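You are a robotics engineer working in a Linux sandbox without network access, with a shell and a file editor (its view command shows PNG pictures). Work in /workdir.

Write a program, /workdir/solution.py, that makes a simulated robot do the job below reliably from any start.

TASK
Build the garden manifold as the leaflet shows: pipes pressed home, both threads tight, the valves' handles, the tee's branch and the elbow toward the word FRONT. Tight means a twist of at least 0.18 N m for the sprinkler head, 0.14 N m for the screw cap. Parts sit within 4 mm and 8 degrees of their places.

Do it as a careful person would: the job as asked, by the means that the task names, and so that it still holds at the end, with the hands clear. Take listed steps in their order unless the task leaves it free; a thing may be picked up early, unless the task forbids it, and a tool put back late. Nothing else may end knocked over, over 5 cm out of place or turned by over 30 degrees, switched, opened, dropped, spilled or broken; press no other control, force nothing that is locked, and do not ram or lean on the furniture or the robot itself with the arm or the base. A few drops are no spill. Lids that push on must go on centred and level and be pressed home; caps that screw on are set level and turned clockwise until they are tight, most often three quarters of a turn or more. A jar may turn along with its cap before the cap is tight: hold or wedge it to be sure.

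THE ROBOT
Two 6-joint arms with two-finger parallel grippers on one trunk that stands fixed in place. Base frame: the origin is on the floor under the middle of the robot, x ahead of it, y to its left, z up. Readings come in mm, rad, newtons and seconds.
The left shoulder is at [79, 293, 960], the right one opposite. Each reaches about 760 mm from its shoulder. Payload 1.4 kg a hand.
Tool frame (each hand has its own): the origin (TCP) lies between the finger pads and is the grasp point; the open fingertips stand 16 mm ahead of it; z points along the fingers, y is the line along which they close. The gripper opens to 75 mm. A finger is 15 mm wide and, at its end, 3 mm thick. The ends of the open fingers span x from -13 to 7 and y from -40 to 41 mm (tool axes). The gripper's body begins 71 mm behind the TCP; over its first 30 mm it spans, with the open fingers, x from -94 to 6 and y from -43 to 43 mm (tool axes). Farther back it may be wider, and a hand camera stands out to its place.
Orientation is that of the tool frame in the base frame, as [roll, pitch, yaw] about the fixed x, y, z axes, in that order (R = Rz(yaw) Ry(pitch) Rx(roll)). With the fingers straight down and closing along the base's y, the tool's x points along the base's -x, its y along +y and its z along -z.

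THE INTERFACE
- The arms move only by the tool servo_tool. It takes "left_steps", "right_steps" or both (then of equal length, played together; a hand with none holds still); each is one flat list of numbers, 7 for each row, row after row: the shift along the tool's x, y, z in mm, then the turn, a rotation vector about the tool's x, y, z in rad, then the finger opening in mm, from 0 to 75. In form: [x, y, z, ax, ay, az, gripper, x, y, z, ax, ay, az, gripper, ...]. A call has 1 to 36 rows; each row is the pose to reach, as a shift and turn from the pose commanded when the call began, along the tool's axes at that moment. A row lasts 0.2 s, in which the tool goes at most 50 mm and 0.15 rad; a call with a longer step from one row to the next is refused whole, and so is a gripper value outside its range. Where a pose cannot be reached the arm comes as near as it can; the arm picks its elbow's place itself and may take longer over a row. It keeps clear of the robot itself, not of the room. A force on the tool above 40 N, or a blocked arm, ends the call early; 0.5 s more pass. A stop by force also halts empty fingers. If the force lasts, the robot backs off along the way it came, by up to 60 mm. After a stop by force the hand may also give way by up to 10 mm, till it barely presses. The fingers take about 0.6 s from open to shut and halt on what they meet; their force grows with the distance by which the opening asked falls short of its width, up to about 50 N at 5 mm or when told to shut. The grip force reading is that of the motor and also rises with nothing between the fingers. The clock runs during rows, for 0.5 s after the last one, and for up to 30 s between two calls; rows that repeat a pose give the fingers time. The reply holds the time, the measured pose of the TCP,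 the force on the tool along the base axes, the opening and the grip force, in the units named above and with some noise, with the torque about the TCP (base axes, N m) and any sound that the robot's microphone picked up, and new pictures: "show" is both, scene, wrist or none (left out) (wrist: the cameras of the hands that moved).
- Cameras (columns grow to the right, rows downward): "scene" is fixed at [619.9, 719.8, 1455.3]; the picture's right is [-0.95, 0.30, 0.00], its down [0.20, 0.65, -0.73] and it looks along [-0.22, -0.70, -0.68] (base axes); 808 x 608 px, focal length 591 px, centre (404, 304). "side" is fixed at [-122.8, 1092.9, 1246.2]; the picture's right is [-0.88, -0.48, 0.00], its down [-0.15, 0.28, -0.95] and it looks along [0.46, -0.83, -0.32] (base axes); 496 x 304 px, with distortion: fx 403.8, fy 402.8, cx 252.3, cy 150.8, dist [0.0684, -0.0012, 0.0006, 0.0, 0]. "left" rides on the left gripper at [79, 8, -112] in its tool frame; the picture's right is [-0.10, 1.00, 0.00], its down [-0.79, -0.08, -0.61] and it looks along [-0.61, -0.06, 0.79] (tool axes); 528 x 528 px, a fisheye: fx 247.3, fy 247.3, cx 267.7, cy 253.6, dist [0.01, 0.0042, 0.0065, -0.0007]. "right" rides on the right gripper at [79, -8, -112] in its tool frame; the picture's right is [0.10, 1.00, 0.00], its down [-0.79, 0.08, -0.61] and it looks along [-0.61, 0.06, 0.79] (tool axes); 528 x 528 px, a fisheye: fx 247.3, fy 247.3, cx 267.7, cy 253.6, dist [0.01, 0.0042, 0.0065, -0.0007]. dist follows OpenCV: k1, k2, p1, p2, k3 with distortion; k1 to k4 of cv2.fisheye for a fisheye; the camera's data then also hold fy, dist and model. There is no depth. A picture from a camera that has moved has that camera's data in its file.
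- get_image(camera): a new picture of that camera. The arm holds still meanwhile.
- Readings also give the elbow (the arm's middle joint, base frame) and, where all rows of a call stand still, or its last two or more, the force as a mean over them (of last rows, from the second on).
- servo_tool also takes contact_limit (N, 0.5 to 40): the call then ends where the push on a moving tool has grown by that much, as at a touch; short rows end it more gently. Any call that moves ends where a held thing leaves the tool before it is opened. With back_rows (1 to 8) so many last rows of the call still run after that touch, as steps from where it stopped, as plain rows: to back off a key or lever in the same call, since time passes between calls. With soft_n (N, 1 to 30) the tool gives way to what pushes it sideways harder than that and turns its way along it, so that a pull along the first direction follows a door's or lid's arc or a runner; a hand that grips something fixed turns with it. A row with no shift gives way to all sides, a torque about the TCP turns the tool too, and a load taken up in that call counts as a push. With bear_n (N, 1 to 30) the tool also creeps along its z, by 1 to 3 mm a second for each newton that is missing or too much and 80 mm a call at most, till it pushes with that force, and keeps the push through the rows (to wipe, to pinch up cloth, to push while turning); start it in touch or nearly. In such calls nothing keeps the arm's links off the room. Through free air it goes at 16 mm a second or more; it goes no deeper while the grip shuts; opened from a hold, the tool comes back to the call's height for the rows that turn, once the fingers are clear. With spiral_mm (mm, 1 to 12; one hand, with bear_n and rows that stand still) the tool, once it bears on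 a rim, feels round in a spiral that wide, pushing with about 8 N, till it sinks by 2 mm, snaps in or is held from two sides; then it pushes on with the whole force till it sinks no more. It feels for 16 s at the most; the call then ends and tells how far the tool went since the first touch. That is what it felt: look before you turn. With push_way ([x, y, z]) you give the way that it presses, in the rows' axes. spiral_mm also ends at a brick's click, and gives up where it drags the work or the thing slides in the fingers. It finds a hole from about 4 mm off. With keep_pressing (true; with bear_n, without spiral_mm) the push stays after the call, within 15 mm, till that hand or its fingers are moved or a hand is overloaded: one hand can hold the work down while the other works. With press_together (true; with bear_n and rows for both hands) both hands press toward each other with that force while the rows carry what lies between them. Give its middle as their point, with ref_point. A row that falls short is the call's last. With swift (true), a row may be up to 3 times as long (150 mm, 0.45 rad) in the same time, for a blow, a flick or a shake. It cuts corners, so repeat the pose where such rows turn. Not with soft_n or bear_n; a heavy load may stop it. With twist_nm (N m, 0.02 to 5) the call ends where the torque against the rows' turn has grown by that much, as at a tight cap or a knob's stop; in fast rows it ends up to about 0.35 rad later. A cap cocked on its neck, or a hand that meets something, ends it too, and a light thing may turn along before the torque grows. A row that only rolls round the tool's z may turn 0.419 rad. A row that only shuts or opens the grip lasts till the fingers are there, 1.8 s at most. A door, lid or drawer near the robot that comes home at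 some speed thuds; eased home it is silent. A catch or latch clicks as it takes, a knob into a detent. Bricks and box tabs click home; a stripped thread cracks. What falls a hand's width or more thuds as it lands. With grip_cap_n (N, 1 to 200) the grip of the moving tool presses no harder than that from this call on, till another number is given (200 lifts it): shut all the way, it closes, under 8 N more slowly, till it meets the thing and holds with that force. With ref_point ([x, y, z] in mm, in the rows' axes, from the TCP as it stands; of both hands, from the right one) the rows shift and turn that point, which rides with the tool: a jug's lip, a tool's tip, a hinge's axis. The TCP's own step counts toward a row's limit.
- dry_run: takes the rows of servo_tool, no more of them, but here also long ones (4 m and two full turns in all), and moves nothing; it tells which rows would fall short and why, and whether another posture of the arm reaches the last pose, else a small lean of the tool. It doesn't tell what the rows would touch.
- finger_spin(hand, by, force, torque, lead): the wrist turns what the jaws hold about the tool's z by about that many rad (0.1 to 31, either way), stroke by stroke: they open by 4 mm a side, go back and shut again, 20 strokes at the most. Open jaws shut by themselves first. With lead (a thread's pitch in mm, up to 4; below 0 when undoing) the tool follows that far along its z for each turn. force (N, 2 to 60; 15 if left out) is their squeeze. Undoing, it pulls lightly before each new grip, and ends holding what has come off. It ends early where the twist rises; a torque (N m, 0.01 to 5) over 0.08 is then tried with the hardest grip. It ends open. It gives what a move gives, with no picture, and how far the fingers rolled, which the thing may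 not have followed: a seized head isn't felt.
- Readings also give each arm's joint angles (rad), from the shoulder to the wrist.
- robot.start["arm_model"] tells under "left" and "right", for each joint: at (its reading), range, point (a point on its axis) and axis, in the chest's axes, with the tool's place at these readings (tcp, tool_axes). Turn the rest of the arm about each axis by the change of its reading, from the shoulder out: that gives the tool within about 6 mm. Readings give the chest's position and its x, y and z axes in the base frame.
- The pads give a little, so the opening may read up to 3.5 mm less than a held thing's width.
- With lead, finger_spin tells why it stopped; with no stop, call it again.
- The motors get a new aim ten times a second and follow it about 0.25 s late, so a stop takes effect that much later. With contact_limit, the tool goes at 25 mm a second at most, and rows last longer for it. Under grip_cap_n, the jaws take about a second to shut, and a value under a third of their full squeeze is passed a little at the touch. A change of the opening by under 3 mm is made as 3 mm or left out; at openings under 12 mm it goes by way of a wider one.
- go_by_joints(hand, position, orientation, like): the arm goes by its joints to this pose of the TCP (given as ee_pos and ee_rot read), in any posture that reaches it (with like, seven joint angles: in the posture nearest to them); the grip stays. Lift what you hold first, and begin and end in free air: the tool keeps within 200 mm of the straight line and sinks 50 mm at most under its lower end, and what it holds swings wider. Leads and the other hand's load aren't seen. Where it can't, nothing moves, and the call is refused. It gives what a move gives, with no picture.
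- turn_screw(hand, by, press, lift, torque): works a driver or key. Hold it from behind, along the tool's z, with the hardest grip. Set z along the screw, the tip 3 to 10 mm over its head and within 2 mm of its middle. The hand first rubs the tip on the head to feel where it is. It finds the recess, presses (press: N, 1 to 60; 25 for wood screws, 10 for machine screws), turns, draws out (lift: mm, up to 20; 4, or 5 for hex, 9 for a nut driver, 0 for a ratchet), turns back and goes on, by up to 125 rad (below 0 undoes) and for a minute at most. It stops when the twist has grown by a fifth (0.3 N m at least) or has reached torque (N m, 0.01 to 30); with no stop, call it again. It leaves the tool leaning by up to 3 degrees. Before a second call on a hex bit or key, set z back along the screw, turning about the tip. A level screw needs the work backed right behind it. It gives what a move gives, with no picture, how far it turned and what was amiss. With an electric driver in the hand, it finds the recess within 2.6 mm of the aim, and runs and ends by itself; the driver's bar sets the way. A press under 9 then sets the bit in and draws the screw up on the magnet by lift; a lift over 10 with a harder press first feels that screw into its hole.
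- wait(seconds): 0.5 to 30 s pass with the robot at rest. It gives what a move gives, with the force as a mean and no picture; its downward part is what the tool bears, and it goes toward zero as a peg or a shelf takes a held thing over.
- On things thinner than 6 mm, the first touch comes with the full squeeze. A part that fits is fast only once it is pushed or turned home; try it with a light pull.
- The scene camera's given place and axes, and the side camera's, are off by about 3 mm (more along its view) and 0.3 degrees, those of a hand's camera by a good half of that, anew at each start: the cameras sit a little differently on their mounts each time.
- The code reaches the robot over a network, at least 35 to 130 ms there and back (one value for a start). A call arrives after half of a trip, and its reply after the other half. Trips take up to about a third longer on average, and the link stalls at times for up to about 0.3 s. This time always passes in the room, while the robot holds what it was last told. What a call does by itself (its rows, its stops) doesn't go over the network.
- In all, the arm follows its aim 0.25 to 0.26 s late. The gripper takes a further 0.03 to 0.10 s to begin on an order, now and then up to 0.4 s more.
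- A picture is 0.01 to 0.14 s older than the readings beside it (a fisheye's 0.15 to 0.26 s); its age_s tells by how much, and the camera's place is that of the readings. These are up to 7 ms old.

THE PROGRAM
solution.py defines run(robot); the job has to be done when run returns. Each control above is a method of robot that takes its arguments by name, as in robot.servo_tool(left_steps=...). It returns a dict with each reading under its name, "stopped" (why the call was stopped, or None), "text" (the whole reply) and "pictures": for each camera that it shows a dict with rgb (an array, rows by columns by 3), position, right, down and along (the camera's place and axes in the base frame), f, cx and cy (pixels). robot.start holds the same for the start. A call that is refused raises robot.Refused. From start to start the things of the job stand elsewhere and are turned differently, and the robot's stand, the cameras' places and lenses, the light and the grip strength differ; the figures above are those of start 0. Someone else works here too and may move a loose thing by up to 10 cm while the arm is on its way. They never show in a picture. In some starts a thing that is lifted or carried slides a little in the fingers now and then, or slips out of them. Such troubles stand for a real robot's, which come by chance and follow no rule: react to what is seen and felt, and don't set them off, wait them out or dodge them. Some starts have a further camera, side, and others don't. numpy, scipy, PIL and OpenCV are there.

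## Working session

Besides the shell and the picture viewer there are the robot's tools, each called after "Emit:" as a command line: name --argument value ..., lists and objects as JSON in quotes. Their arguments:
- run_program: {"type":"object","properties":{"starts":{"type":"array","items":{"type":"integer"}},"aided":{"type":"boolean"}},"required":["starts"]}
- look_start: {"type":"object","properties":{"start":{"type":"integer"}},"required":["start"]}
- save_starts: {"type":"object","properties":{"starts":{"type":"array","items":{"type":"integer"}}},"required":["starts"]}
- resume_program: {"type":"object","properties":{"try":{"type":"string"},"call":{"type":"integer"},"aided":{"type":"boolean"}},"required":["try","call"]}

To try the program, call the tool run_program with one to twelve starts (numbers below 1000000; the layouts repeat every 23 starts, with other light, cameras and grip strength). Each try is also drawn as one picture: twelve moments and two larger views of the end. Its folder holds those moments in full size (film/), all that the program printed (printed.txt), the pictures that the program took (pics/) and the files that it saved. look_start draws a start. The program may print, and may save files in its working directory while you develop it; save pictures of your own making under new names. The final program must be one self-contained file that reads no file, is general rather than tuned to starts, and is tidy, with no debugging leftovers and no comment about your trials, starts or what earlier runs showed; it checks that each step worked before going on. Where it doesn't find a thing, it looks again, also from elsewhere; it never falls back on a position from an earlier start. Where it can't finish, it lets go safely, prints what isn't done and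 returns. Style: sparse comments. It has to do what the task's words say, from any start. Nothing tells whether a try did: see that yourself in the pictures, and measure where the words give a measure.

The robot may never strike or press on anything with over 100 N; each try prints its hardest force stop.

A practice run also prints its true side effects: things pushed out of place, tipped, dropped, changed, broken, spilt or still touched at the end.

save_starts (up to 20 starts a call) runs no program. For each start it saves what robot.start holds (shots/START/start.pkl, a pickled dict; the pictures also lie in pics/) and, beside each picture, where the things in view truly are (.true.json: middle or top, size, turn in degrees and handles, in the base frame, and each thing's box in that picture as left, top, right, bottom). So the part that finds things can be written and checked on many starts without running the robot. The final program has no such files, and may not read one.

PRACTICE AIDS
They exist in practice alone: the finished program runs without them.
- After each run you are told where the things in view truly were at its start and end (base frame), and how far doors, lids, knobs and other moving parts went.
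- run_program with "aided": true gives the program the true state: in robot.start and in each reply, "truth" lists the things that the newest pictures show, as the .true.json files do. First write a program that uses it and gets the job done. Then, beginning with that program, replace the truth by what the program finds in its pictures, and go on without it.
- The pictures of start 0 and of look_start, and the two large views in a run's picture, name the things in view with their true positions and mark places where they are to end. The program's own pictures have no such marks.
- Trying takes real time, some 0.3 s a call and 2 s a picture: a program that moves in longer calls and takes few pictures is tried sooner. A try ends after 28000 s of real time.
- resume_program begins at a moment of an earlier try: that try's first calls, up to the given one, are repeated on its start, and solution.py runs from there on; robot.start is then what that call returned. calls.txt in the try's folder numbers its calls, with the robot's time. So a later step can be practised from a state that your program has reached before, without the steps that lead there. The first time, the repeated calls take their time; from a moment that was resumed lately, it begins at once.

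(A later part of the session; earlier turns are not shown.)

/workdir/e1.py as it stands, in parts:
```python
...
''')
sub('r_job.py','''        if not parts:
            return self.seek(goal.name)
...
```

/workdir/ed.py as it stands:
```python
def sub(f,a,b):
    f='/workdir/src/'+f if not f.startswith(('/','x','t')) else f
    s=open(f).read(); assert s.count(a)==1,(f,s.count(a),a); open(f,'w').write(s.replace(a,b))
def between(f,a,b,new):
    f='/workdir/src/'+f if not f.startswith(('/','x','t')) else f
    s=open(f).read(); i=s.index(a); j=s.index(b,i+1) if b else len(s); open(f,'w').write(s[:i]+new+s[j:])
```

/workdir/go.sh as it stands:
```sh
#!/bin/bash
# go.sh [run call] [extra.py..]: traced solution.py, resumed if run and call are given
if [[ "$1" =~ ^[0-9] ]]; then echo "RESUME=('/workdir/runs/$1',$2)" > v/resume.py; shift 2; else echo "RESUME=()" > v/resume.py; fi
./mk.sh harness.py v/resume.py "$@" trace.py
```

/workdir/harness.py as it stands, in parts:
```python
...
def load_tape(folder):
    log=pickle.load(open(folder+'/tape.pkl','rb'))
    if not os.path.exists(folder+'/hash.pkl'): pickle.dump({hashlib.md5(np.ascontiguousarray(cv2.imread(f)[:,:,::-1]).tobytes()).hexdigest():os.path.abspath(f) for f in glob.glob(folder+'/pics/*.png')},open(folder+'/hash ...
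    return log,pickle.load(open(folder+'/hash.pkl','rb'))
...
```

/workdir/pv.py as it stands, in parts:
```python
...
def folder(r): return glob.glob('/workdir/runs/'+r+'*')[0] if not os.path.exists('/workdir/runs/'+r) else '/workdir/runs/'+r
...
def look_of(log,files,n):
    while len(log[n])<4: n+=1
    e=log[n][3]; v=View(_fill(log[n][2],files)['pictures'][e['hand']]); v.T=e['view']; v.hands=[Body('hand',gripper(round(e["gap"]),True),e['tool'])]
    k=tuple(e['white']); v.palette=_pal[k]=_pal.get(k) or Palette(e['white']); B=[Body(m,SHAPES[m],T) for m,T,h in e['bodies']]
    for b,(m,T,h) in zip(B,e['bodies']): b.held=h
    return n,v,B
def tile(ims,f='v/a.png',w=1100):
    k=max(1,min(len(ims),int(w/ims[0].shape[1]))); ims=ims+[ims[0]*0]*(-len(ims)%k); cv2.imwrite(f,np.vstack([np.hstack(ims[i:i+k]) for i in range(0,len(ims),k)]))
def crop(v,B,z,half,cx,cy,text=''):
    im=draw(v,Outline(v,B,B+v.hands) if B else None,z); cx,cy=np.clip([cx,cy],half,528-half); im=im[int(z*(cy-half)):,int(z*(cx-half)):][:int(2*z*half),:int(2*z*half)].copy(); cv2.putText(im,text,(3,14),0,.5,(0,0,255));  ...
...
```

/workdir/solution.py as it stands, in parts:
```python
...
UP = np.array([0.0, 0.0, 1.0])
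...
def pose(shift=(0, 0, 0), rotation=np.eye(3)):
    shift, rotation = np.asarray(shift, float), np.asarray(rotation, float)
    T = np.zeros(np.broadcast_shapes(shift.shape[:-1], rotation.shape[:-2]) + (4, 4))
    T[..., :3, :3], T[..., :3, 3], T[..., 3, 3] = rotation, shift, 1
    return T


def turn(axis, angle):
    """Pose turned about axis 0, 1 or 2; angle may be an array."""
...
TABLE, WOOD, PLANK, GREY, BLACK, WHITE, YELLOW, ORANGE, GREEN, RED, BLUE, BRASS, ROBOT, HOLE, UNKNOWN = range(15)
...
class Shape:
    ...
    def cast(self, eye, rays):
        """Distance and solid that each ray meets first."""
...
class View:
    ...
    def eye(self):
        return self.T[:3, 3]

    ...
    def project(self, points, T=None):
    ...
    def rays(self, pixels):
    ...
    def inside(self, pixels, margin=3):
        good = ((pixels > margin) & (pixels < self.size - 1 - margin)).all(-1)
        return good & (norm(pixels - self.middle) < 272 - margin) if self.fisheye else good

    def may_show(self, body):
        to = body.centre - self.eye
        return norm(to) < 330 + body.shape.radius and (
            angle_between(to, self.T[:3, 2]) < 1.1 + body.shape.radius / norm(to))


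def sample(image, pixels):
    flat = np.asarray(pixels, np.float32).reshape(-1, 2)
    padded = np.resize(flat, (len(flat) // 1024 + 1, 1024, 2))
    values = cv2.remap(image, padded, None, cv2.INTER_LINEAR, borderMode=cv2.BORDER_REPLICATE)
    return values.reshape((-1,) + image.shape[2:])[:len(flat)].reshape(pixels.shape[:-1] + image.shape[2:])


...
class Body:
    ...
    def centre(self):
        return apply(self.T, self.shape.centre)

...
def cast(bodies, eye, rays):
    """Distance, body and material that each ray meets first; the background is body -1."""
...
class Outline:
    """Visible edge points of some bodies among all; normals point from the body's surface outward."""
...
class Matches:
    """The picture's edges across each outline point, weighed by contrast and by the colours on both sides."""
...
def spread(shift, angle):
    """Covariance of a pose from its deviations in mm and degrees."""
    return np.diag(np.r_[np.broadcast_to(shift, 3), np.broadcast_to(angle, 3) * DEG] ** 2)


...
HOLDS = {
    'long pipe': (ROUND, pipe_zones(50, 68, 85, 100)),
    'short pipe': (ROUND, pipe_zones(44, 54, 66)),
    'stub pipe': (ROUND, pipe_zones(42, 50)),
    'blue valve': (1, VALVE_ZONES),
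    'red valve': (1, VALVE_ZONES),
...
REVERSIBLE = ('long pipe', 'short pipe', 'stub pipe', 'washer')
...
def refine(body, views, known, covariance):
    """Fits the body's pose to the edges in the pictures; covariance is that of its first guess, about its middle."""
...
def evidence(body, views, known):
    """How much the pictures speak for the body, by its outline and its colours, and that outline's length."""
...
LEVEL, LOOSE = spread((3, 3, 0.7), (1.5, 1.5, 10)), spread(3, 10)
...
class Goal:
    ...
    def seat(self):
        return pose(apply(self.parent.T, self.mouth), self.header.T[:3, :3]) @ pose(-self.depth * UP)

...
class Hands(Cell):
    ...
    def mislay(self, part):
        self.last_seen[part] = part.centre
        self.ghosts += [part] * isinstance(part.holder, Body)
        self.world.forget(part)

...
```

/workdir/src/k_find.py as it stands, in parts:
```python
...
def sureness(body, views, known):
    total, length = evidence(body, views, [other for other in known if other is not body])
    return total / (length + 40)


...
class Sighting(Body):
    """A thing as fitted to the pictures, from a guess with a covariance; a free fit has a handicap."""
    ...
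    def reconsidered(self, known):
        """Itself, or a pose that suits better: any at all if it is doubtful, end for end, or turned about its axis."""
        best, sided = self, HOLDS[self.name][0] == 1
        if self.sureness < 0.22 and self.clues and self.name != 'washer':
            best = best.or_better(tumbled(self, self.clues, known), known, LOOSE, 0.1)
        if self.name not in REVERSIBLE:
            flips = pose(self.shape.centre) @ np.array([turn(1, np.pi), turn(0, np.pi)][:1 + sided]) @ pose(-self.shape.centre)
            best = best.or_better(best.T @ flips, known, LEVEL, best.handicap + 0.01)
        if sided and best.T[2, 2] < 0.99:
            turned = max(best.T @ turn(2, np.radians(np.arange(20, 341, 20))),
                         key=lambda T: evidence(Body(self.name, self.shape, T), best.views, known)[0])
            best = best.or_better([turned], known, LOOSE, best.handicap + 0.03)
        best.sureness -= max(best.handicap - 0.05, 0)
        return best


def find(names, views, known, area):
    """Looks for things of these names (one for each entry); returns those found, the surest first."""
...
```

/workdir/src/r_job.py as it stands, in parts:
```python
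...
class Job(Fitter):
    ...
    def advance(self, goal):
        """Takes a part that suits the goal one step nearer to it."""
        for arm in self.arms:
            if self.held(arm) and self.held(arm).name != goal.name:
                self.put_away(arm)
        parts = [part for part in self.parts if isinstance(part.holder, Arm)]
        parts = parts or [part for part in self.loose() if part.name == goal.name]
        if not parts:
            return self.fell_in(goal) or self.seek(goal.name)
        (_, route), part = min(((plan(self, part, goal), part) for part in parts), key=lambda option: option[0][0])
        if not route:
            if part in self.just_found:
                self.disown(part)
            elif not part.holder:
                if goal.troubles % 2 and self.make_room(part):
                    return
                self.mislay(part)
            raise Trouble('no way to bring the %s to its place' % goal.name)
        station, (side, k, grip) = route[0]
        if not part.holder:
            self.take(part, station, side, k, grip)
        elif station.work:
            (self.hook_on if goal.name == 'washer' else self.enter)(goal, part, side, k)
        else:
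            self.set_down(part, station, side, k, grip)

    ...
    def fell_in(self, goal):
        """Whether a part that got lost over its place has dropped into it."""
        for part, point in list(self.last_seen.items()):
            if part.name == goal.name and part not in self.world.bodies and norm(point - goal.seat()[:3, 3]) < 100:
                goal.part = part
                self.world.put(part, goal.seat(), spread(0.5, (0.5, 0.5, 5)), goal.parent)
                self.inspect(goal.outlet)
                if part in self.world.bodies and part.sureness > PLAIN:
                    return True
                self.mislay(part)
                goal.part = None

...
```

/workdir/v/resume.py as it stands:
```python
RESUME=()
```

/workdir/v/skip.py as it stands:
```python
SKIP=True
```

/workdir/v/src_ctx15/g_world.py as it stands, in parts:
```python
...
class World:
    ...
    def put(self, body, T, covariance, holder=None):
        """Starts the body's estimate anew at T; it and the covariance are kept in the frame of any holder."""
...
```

```bash
cd /workdir; cat v/a.txt v/b.txt; ps aux | grep t59 | grep -v grep | cut -c1-150
```

```text
034_start173 6 10s []
034_start173 10 17s []
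034_start173 16 59s []
034_start173 20 91s []
034_start177 6 9s ['stub pipe s0.27 h0.00 up1.00 was 1.00 d9 lk1.00']
034_start177 8 13s []
034_start177 14 57s ['elbow s0.39 h0.00 up-0.02 was -0.05 d2 lk-0.01']
034_start177 22 119s []
034_start162 6 9s ['short pipe s0.18 h0.00 up1.00 was 1.00 d122 lk1.00']
034_start162 12 21s ['short pipe s0.16 h0.00 up1.00 was 1.00 d125 lk1.00']
034_start162 18 57s []
034_start162 20 78s []
034_start164 6 9s ['short pipe s0.22 h0.10 up0.93 was 1.00 d145 lk0.93', 'stub pipe s0.08 h0.00 up1.00 was 1.00 d7 lk1.00']
034_start164 14 24s []
034_start164 20 65s []
034_start164 27 103s []
034_start166 6 7s []
034_start166 10 17s []
034_start166 16 53s []
034_start167 6 8s []
034_start167 12 59s ['adaptor s0.20 h0.04 up-0.99']
034_start167 26 164s ['adaptor s0.08 h0.04 up-0.42']
034_start172 6 7s []
034_start172 8 11s []
034_start172 14 60s []
034_start172 20 107s []
034_start179 6 8s []
034_start179 8 11s []
034_start179 14 58s []
034_start179 18 86s []
034_start181 6 9s ['short pipe s0.34 h0.04 up1.00 was 1.00 d6 lk1.00', 'short pipe s0.28 h0.04 up-0.04 was 1.00 d130 lk0.04', 'stub pipe s0.19 h0.00 up-0.01 was 1.00 d53 lk0.00']
034_start181 8 13s []
034_start181 14 57s ['washer s0.21 h0.04 up0.94 was 1.00 d6 lk0.94']
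034_start181 18 94s []
034_start183 6 7s []
034_start183 12 55s []
```

```bash
cd /workdir && cat > t60.py <<'EOF'
from pv import *
exec(open('solution.py').read())
log,files=load_tape(folder('034_start173'))
V=[look_of(log,files,n) for n in range(11,21)]
B=look_of(log,files,21)[2]; b=[o for o in B if o.name=='stop end'][0]; known=[o for o in B if o is not b]
print(b.centre.round(1), b.T[2,2], b.shape.centre)
views=[v for _,v,_ in V if v.may_show(b)]; ims=[]
for flip in (0,1):
    c=Body(b.name,b.shape,b.T@pose(b.shape.centre)@turn(0,np.pi*flip)@pose(-b.shape.centre))
    refine(c,views,known,LEVEL); print(flip,c.centre.round(1),c.T[2,2].round(2),np.round(evidence(c,views,known)),[tuple(int(x) for x in evidence(c,[v],known)) for v in views])
    for v in views[-4:]:
        p=v.project(c.centre[None])[0]; ims.append(crop(v,[c],4,32,*p))
for v in views[-4:]:
    p=v.project(c.centre[None])[0]; ims.append(crop(v,[],4,32,*p))
tile(ims)
EOF
python t60.py; grep -n "stop end" -B1 -A3 src/bb_parts.py
```

```text
[ 481.9 -578.2  734.8] 0.9999921539134956 [ 0.    0.   14.73]
0 [ 482.  -578.   736.8] 1.0 [426. 909.] [(36, 131), (104, 169), (87, 131), (67, 116), (102, 178), (28, 181)]
1 [ 481.7 -577.1  734.9] -1.0 [ 401. 1084.] [(37, 132), (91, 211), (64, 132), (54, 115), (111, 246), (42, 245)]
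72-    'screw cap': lathe([(0, 17.6, 15.6, 15.6, YELLOW), (17.6, 19, 15.6, 13, YELLOW)], bores=(10, 0)),
73:    'stop end': lathe([(0, 25.6, FITTING, FITTING, WHITE), (25.6, 29.5, FITTING, 1, WHITE)], bores=(BORE, 0)),
74-    'washer': lathe([(0, 3, 15.5, 15.5, BLACK)], bores=(10.5, 10.5), inside=UNKNOWN),
75-}.items()}
76-# a finger, with its inner face at y = 0: the tapering end and the wide root, and the outline that its own camera sees
```

View /workdir/v/a.png

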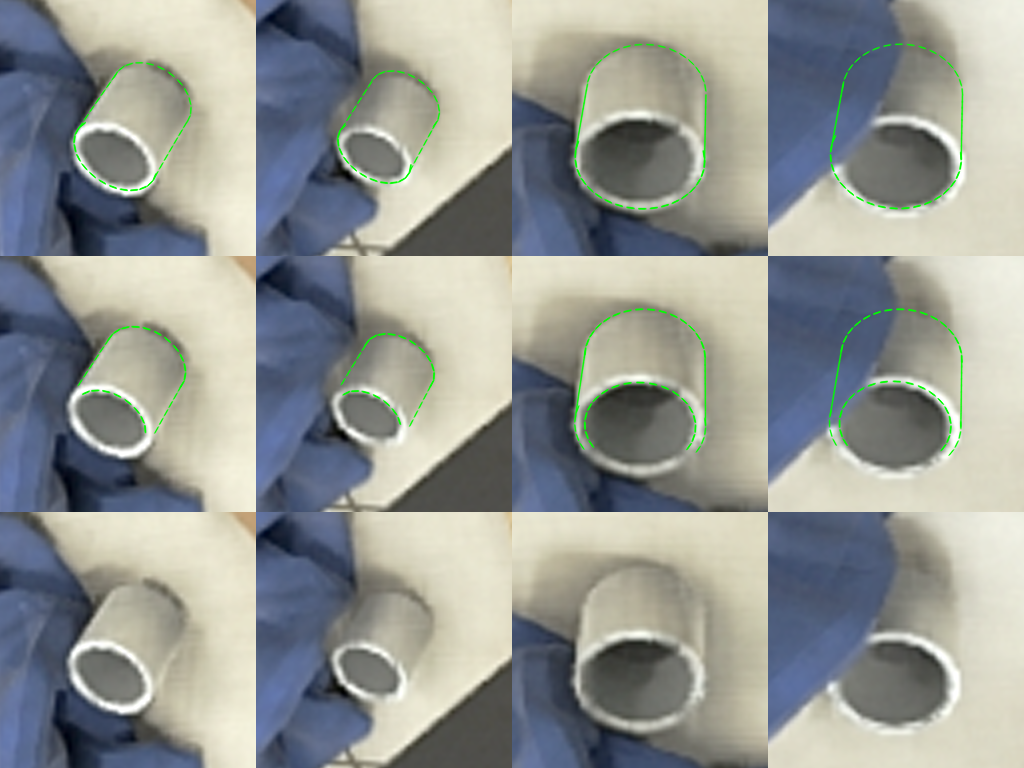

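```bash
cd /workdir && pkill -f t59.py; cat > e4.py <<'EOF'
from ed import *
between('k_find.py','def evidence(','def sureness(','''def surface(body, view, among, outline):
    """The picture's colours at a grid of the pixels that show the body, and its material at each."""
    grid = np.stack(np.meshgrid(*map(np.arange, outline.pixels.min(0), outline.pixels.max(0), [2, 2])), -1)
    grid = grid[view.inside(grid)]
    _, owner, material = cast(among, view.eye, view.rays(grid))
    return sample(view.rgb, grid)[owner == 0], material[owner == 0]


def evidence(body, views, known):
    """How much the pictures speak for the body, by its outline and its colours, and that outline's length."""
    total = seen = 0.0
    for view in views:
        among = [body] + known + view.hands
        outline = Outline(view, [body], among)
        if not len(outline.owner):
            continue
        support, length = Matches(view, outline, 2).support(body)
        total, seen = total + (support - 0.2) * length, seen + length
        colours, material = surface(body, view, among, outline)
        for m in set(material) - {HOLE, UNKNOWN}:
            suits = view.palette.suits(colours[material == m], m) ** 0.3
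            total += 6 * np.sqrt(len(suits)) * (min(suits.mean(), 0.75) - 0.62)
    return total, seen


def hollowness(body, views, known):
    """How much darker the pictures are in the body's mouths than on the rest of it."""
    total = 0.0
    for view in views:
        among = [body] + known + view.hands
        outline = Outline(view, [body], among)
        if len(outline.owner):
            colours, material = surface(body, view, among, outline)
            light, mouth = np.log(colours.sum(1) + 30), material == HOLE
            if mouth.any() and not mouth.all():
                total += 12 * np.sqrt(mouth.sum()) * np.clip(np.median(light[~mouth]) - np.median(light[mouth]), -0.3, 0.3)
    return total


''')
EOF
python e4.py; ./mk.sh; grep -n "def suits" -A14 src/cc_colour.py; grep -n "def sample" -A8 src/*.py | cut -d- -f3-; cat > t61.py <<'EOF'
from pv import *
import re
exec(open('solution.py').read())
for run in sys.argv[1:]:
    log,files=load_tape(folder(run)); text=open(folder(run)+'/out.txt').read()
    m=list(re.finditer(r'>search (\d+) (\[.*?\]) (\[\[.*?\]\])\n(.*?)searched \d+s (\d+)',text,re.S))[1]
    a,last=int(m[1]),int(m[5]); V=[look_of(log,files,n) for n in range(a+1,last+1) if len(log[n])>3]
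    B=[o for o in look_of(log,files,last+1)[2] if o.name!='header']; out=[]
    for b in B:
        if b.name in REVERSIBLE or b.name.endswith('board'): continue
        known=[o for o in B if o is not b]; views=[v for _,v,_ in V if v.may_show(b)]; r=[]
        for F in [np.eye(4),turn(1,np.pi),turn(0,np.pi)][:2+(HOLDS[b.name][0]==1)]:
            c=Body(b.name,b.shape,b.T@pose(b.shape.centre)@F@pose(-b.shape.centre)); refine(c,views,known,LEVEL); r.append((evidence(c,views,known)[0],hollowness(c,views,known)))
        out.append('%s%+.0f '%(b.name[:4],b.T[2,2])+' '.join('%d%+d'%x for x in r))
    print(run[-3:],' | '.join(out),flush=True)
EOF
(python t61.py 034_start173 034_start177 034_start162 034_start164 034_start166 > v/a.txt 2>&1 &  python t61.py 034_start167 034_start172 034_start179 034_start181 034_start183 > v/b.txt 2>&1; wait) ; cat v/a.txt v/b.txt
```

```text
85:    def suits(self, rgb, material):
86-        return self.table[self.index(rgb), material]
src/c_camera.py:61:def sample(image, pixels):
    flat = np.asarray(pixels, np.float32).reshape(-1, 2)
    padded = np.resize(flat, (len(flat) // 1024 + 1, 1024, 2))
    values = cv2.remap(image, padded, None, cv2.INTER_LINEAR, borderMode=cv2.BORDER_REPLICATE)
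    return values.reshape((-1,) + image.shape[2:])[:len(flat)].reshape(pixels.shape[:-1] + image.shape[2:])
173 red +1 1567+219 509+222 -900-109 | blue+1 1359+173 404+175 -600-17 | tee+1 1628+351 437+356 -436-196 | spri+1 978+0 -325-186 | hose+1 812+100 92+22 | adap+1 665+145 215+28 | elbo+1 668+123 -114-137 -39-214 | scre+1 394+0 127-33 | stop+1 426+0 405+149
177 blue+1 1936+220 374+218 -1059-106 | red +1 1782+242 362+236 -694+221 | tee+1 1484+336 688+345 -452-79 | hose+1 1222+114 117-92 | spri+1 1602+0 -451-368 | stop+1 530+0 380-235 | elbo-0 1110+293 -35+4 124-3 | adap+1 808+135 337-35 | scre+1 586+0 316-58
162 blue+1 1247+142 312+146 -676-61 | red +1 1103+175 301+174 -712-79 | tee+1 972+234 410+235 -281-37 | hose+1 718+101 44+108 | adap+1 494+118 137-54 | elbo+1 464+140 -148-71 -115-180 | stop+1 318+0 176-168 | scre+1 343+0 110-68 | spri-0 404+12 -440+0
164 blue+1 1455+213 292+214 -958-48 | red +1 1468+238 309+251 -1173-142 | tee+1 1288+301 463+305 -383-99 | spri+1 1332+0 -670-305 | hose+1 775+132 58-51 | stop+1 407+0 129-200 | scre+1 358+0 67-67 | elbo+1 429+88 -281+20 -234-154 | adap-0 412+49 208+50
166 red +1 1694+265 453+272 -1122-77 | blue+1 1044+123 242+124 -552-42 | tee+1 1379+346 472+348 -545-206 | hose+1 797+97 66-88 | spri+1 1027+0 -461-224 | adap+1 590+137 186-81 | elbo+1 725+151 -239-159 -139-224 | stop+1 394+0 189-200 | scre+1 504+0 360-51
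167 red +1 2040+347 352+355 -1646-49 | blue+1 2088+291 297+295 -1412-46 | tee+1 1738+462 582+463 -671-61 | hose+1 1228+177 8-273 | stop+1 685+0 287-287 | spri-0 1417+245 -1065+8 | elbo+1 885+221 -432-93 -292-448 | scre+1 351+0 201-137
172 blue+1 1630+188 223+207 -701+166 | red +1 1333+194 185+195 -725+168 | tee+1 1069+259 412+258 -375-61 | hose+1 922+91 38+1 | stop+1 481+0 125-220 | elbo+1 583+221 -321-58 -247-267 | scre+1 311+0 79-108 | spri-0 998+174 -587+0 | adap+1 691+118 275-8
179 blue+1 1221+156 277+164 -714-50 | red +1 1380+193 325+185 -574+176 | tee+1 1255+282 542+284 -383-59 | spri+1 1247+0 -574-255 | hose+1 867+118 70+28 | adap+1 568+132 218+43 | elbo+1 716+196 -207-14 -154-232 | stop+1 529+0 155-197 | scre+1 390+0 163-28
181 red +1 1409+196 286+214 -883-4 | blue+1 1394+151 268+145 -512+130 | tee+1 1051+258 510+263 -323-60 | stop+1 517+0 82-200 | elbo+1 637+204 -278+22 -258-224 | hose+1 674+80 81-223 | adap+1 562+127 179-7 | scre+1 385+0 146-68 | spri-0 1229+194 -762+0
183 red +1 1256+192 310+191 -837-67 | tee+1 1264+196 350+194 -275-186 | blue+1 1047+112 181+127 -638-30 | spri+1 783+0 -371-163 | hose+1 624+62 64-1 | stop+1 567+0 150-178 | elbo+1 478+150 -187-149 -132-165 | adap+1 588+97 132-25 | scre+1 274+0 79-42
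```

```bash
cd /workdir && cat > e5.py <<'EOF'
from ed import *
between('k_find.py',"        if self.name not in REVERSIBLE:\n            flips","        if sided and best.T",'''        if self.name not in REVERSIBLE and not sided:
            flip = pose(2 * self.shape.centre[2] * UP) @ turn(1, np.pi)
            best = max(best, Sighting(self.name, best.T @ flip, self.clues, known, LEVEL, best.handicap + 0.02),
                       key=lambda body: body.worth + hollowness(body, body.views, known))
''')
sub('r_job.py','''                goal.part = part
                self.world.put(part, goal.seat(), spread(0.5''','''                goal.part, goal.snapped = part, False
                self.world.put(part, goal.seat(), spread(0.5''')
sub('r_job.py','''                self.mislay(part)
                goal.part = None
''','''                self.mislay(part)
                goal.part, self.last_seen[part] = None, point
''')
EOF
python e5.py; ./mk.sh; cat > t62.py <<'EOF'
from pv import *
exec(open('solution.py').read())
log,files=load_tape(folder('034_start173'))
V=[look_of(log,files,n) for n in range(11,21)]
B=look_of(log,files,21)[2]; known=[o for o in B if o.name!='stop end']
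for k in (6,10):
    r=find(['stop end'],[v for _,v,_ in V][:k],known,np.array([[400,-614],[587,-500.]])); print([(b.centre.round(),b.T[2,2],b.sureness) for b in r])
log,files=load_tape(folder('034_start172'))
V=[look_of(log,files,n) for n in range(504,512)]; known=[b for b in V[-1][2] if b.name!='tee']
for k in (4,6,8):
    r=find(['tee'],[v for _,v,_ in V][:k],known,np.array([[464.0, -509.0], [679.0, -239.0]])); print([(b.centre.round(),b.T[2,2].round(2),b.T[:3,1].round(2),b.sureness) for b in r])
EOF
python t62.py; grep -n "def search" -A3 trace.py; grep -n "sureness\|copy(" src/g_world.py src/m_cell.py | head
```

```text
[(array([ 482., -577.,  735.]), np.float64(-0.9999970539894458), np.float64(0.4019366908440486))]
[(array([ 482., -577.,  735.]), np.float64(-0.9999903062043717), np.float64(0.3617856556097022))]
[(array([ 554., -408.,  759.]), np.float64(0.22), array([0.25, 0.32, 0.92]), np.float64(0.31335567506688694))]
[(array([ 555., -402.,  758.]), np.float64(0.21), array([ 0.2 , -0.13,  0.97]), np.float64(0.31672353574347006))]
[(array([ 555., -402.,  758.]), np.float64(0.21), array([ 0.2 , -0.13,  0.97]), np.float64(0.3214504435917718))]
src/m_cell.py:167:            pair = max([seen[0][0], seen[1][1]], [seen[0][1], seen[1][0]], key=lambda pair: sum(b.sureness for b in pair))
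src/m_cell.py:168:            if min(board.sureness for board in pair) > sure:
src/m_cell.py:202:        if seen.sureness < 0.35 or (self.header in self.world.bodies and seen.T[:3, 0] @ self.header.T[:3, 0] < 0):
src/m_cell.py:231:                    plain = body.T[2, 2] > 0.99 and body.T[2, 3] > TABLE_Z + 5 and body.sureness > 0.25
src/m_cell.py:232:                    if plain or (body.sureness > 0.1 and any(norm(body.centre - point) < 30 for point in inspected)):
```

```bash
cd /workdir && cp -r src v/src_ctx17a && ./go.sh v/skip.py && du -sh runs | tail -1 && df -h /workdir | tail -1 && free -m | head -2
```

```text
8.9G	runs
/dev/vda        252G   11G   71G  14% /
               total        used        free      shared  buff/cache   available
Mem:            3984         407        3338          13         499        3577
```

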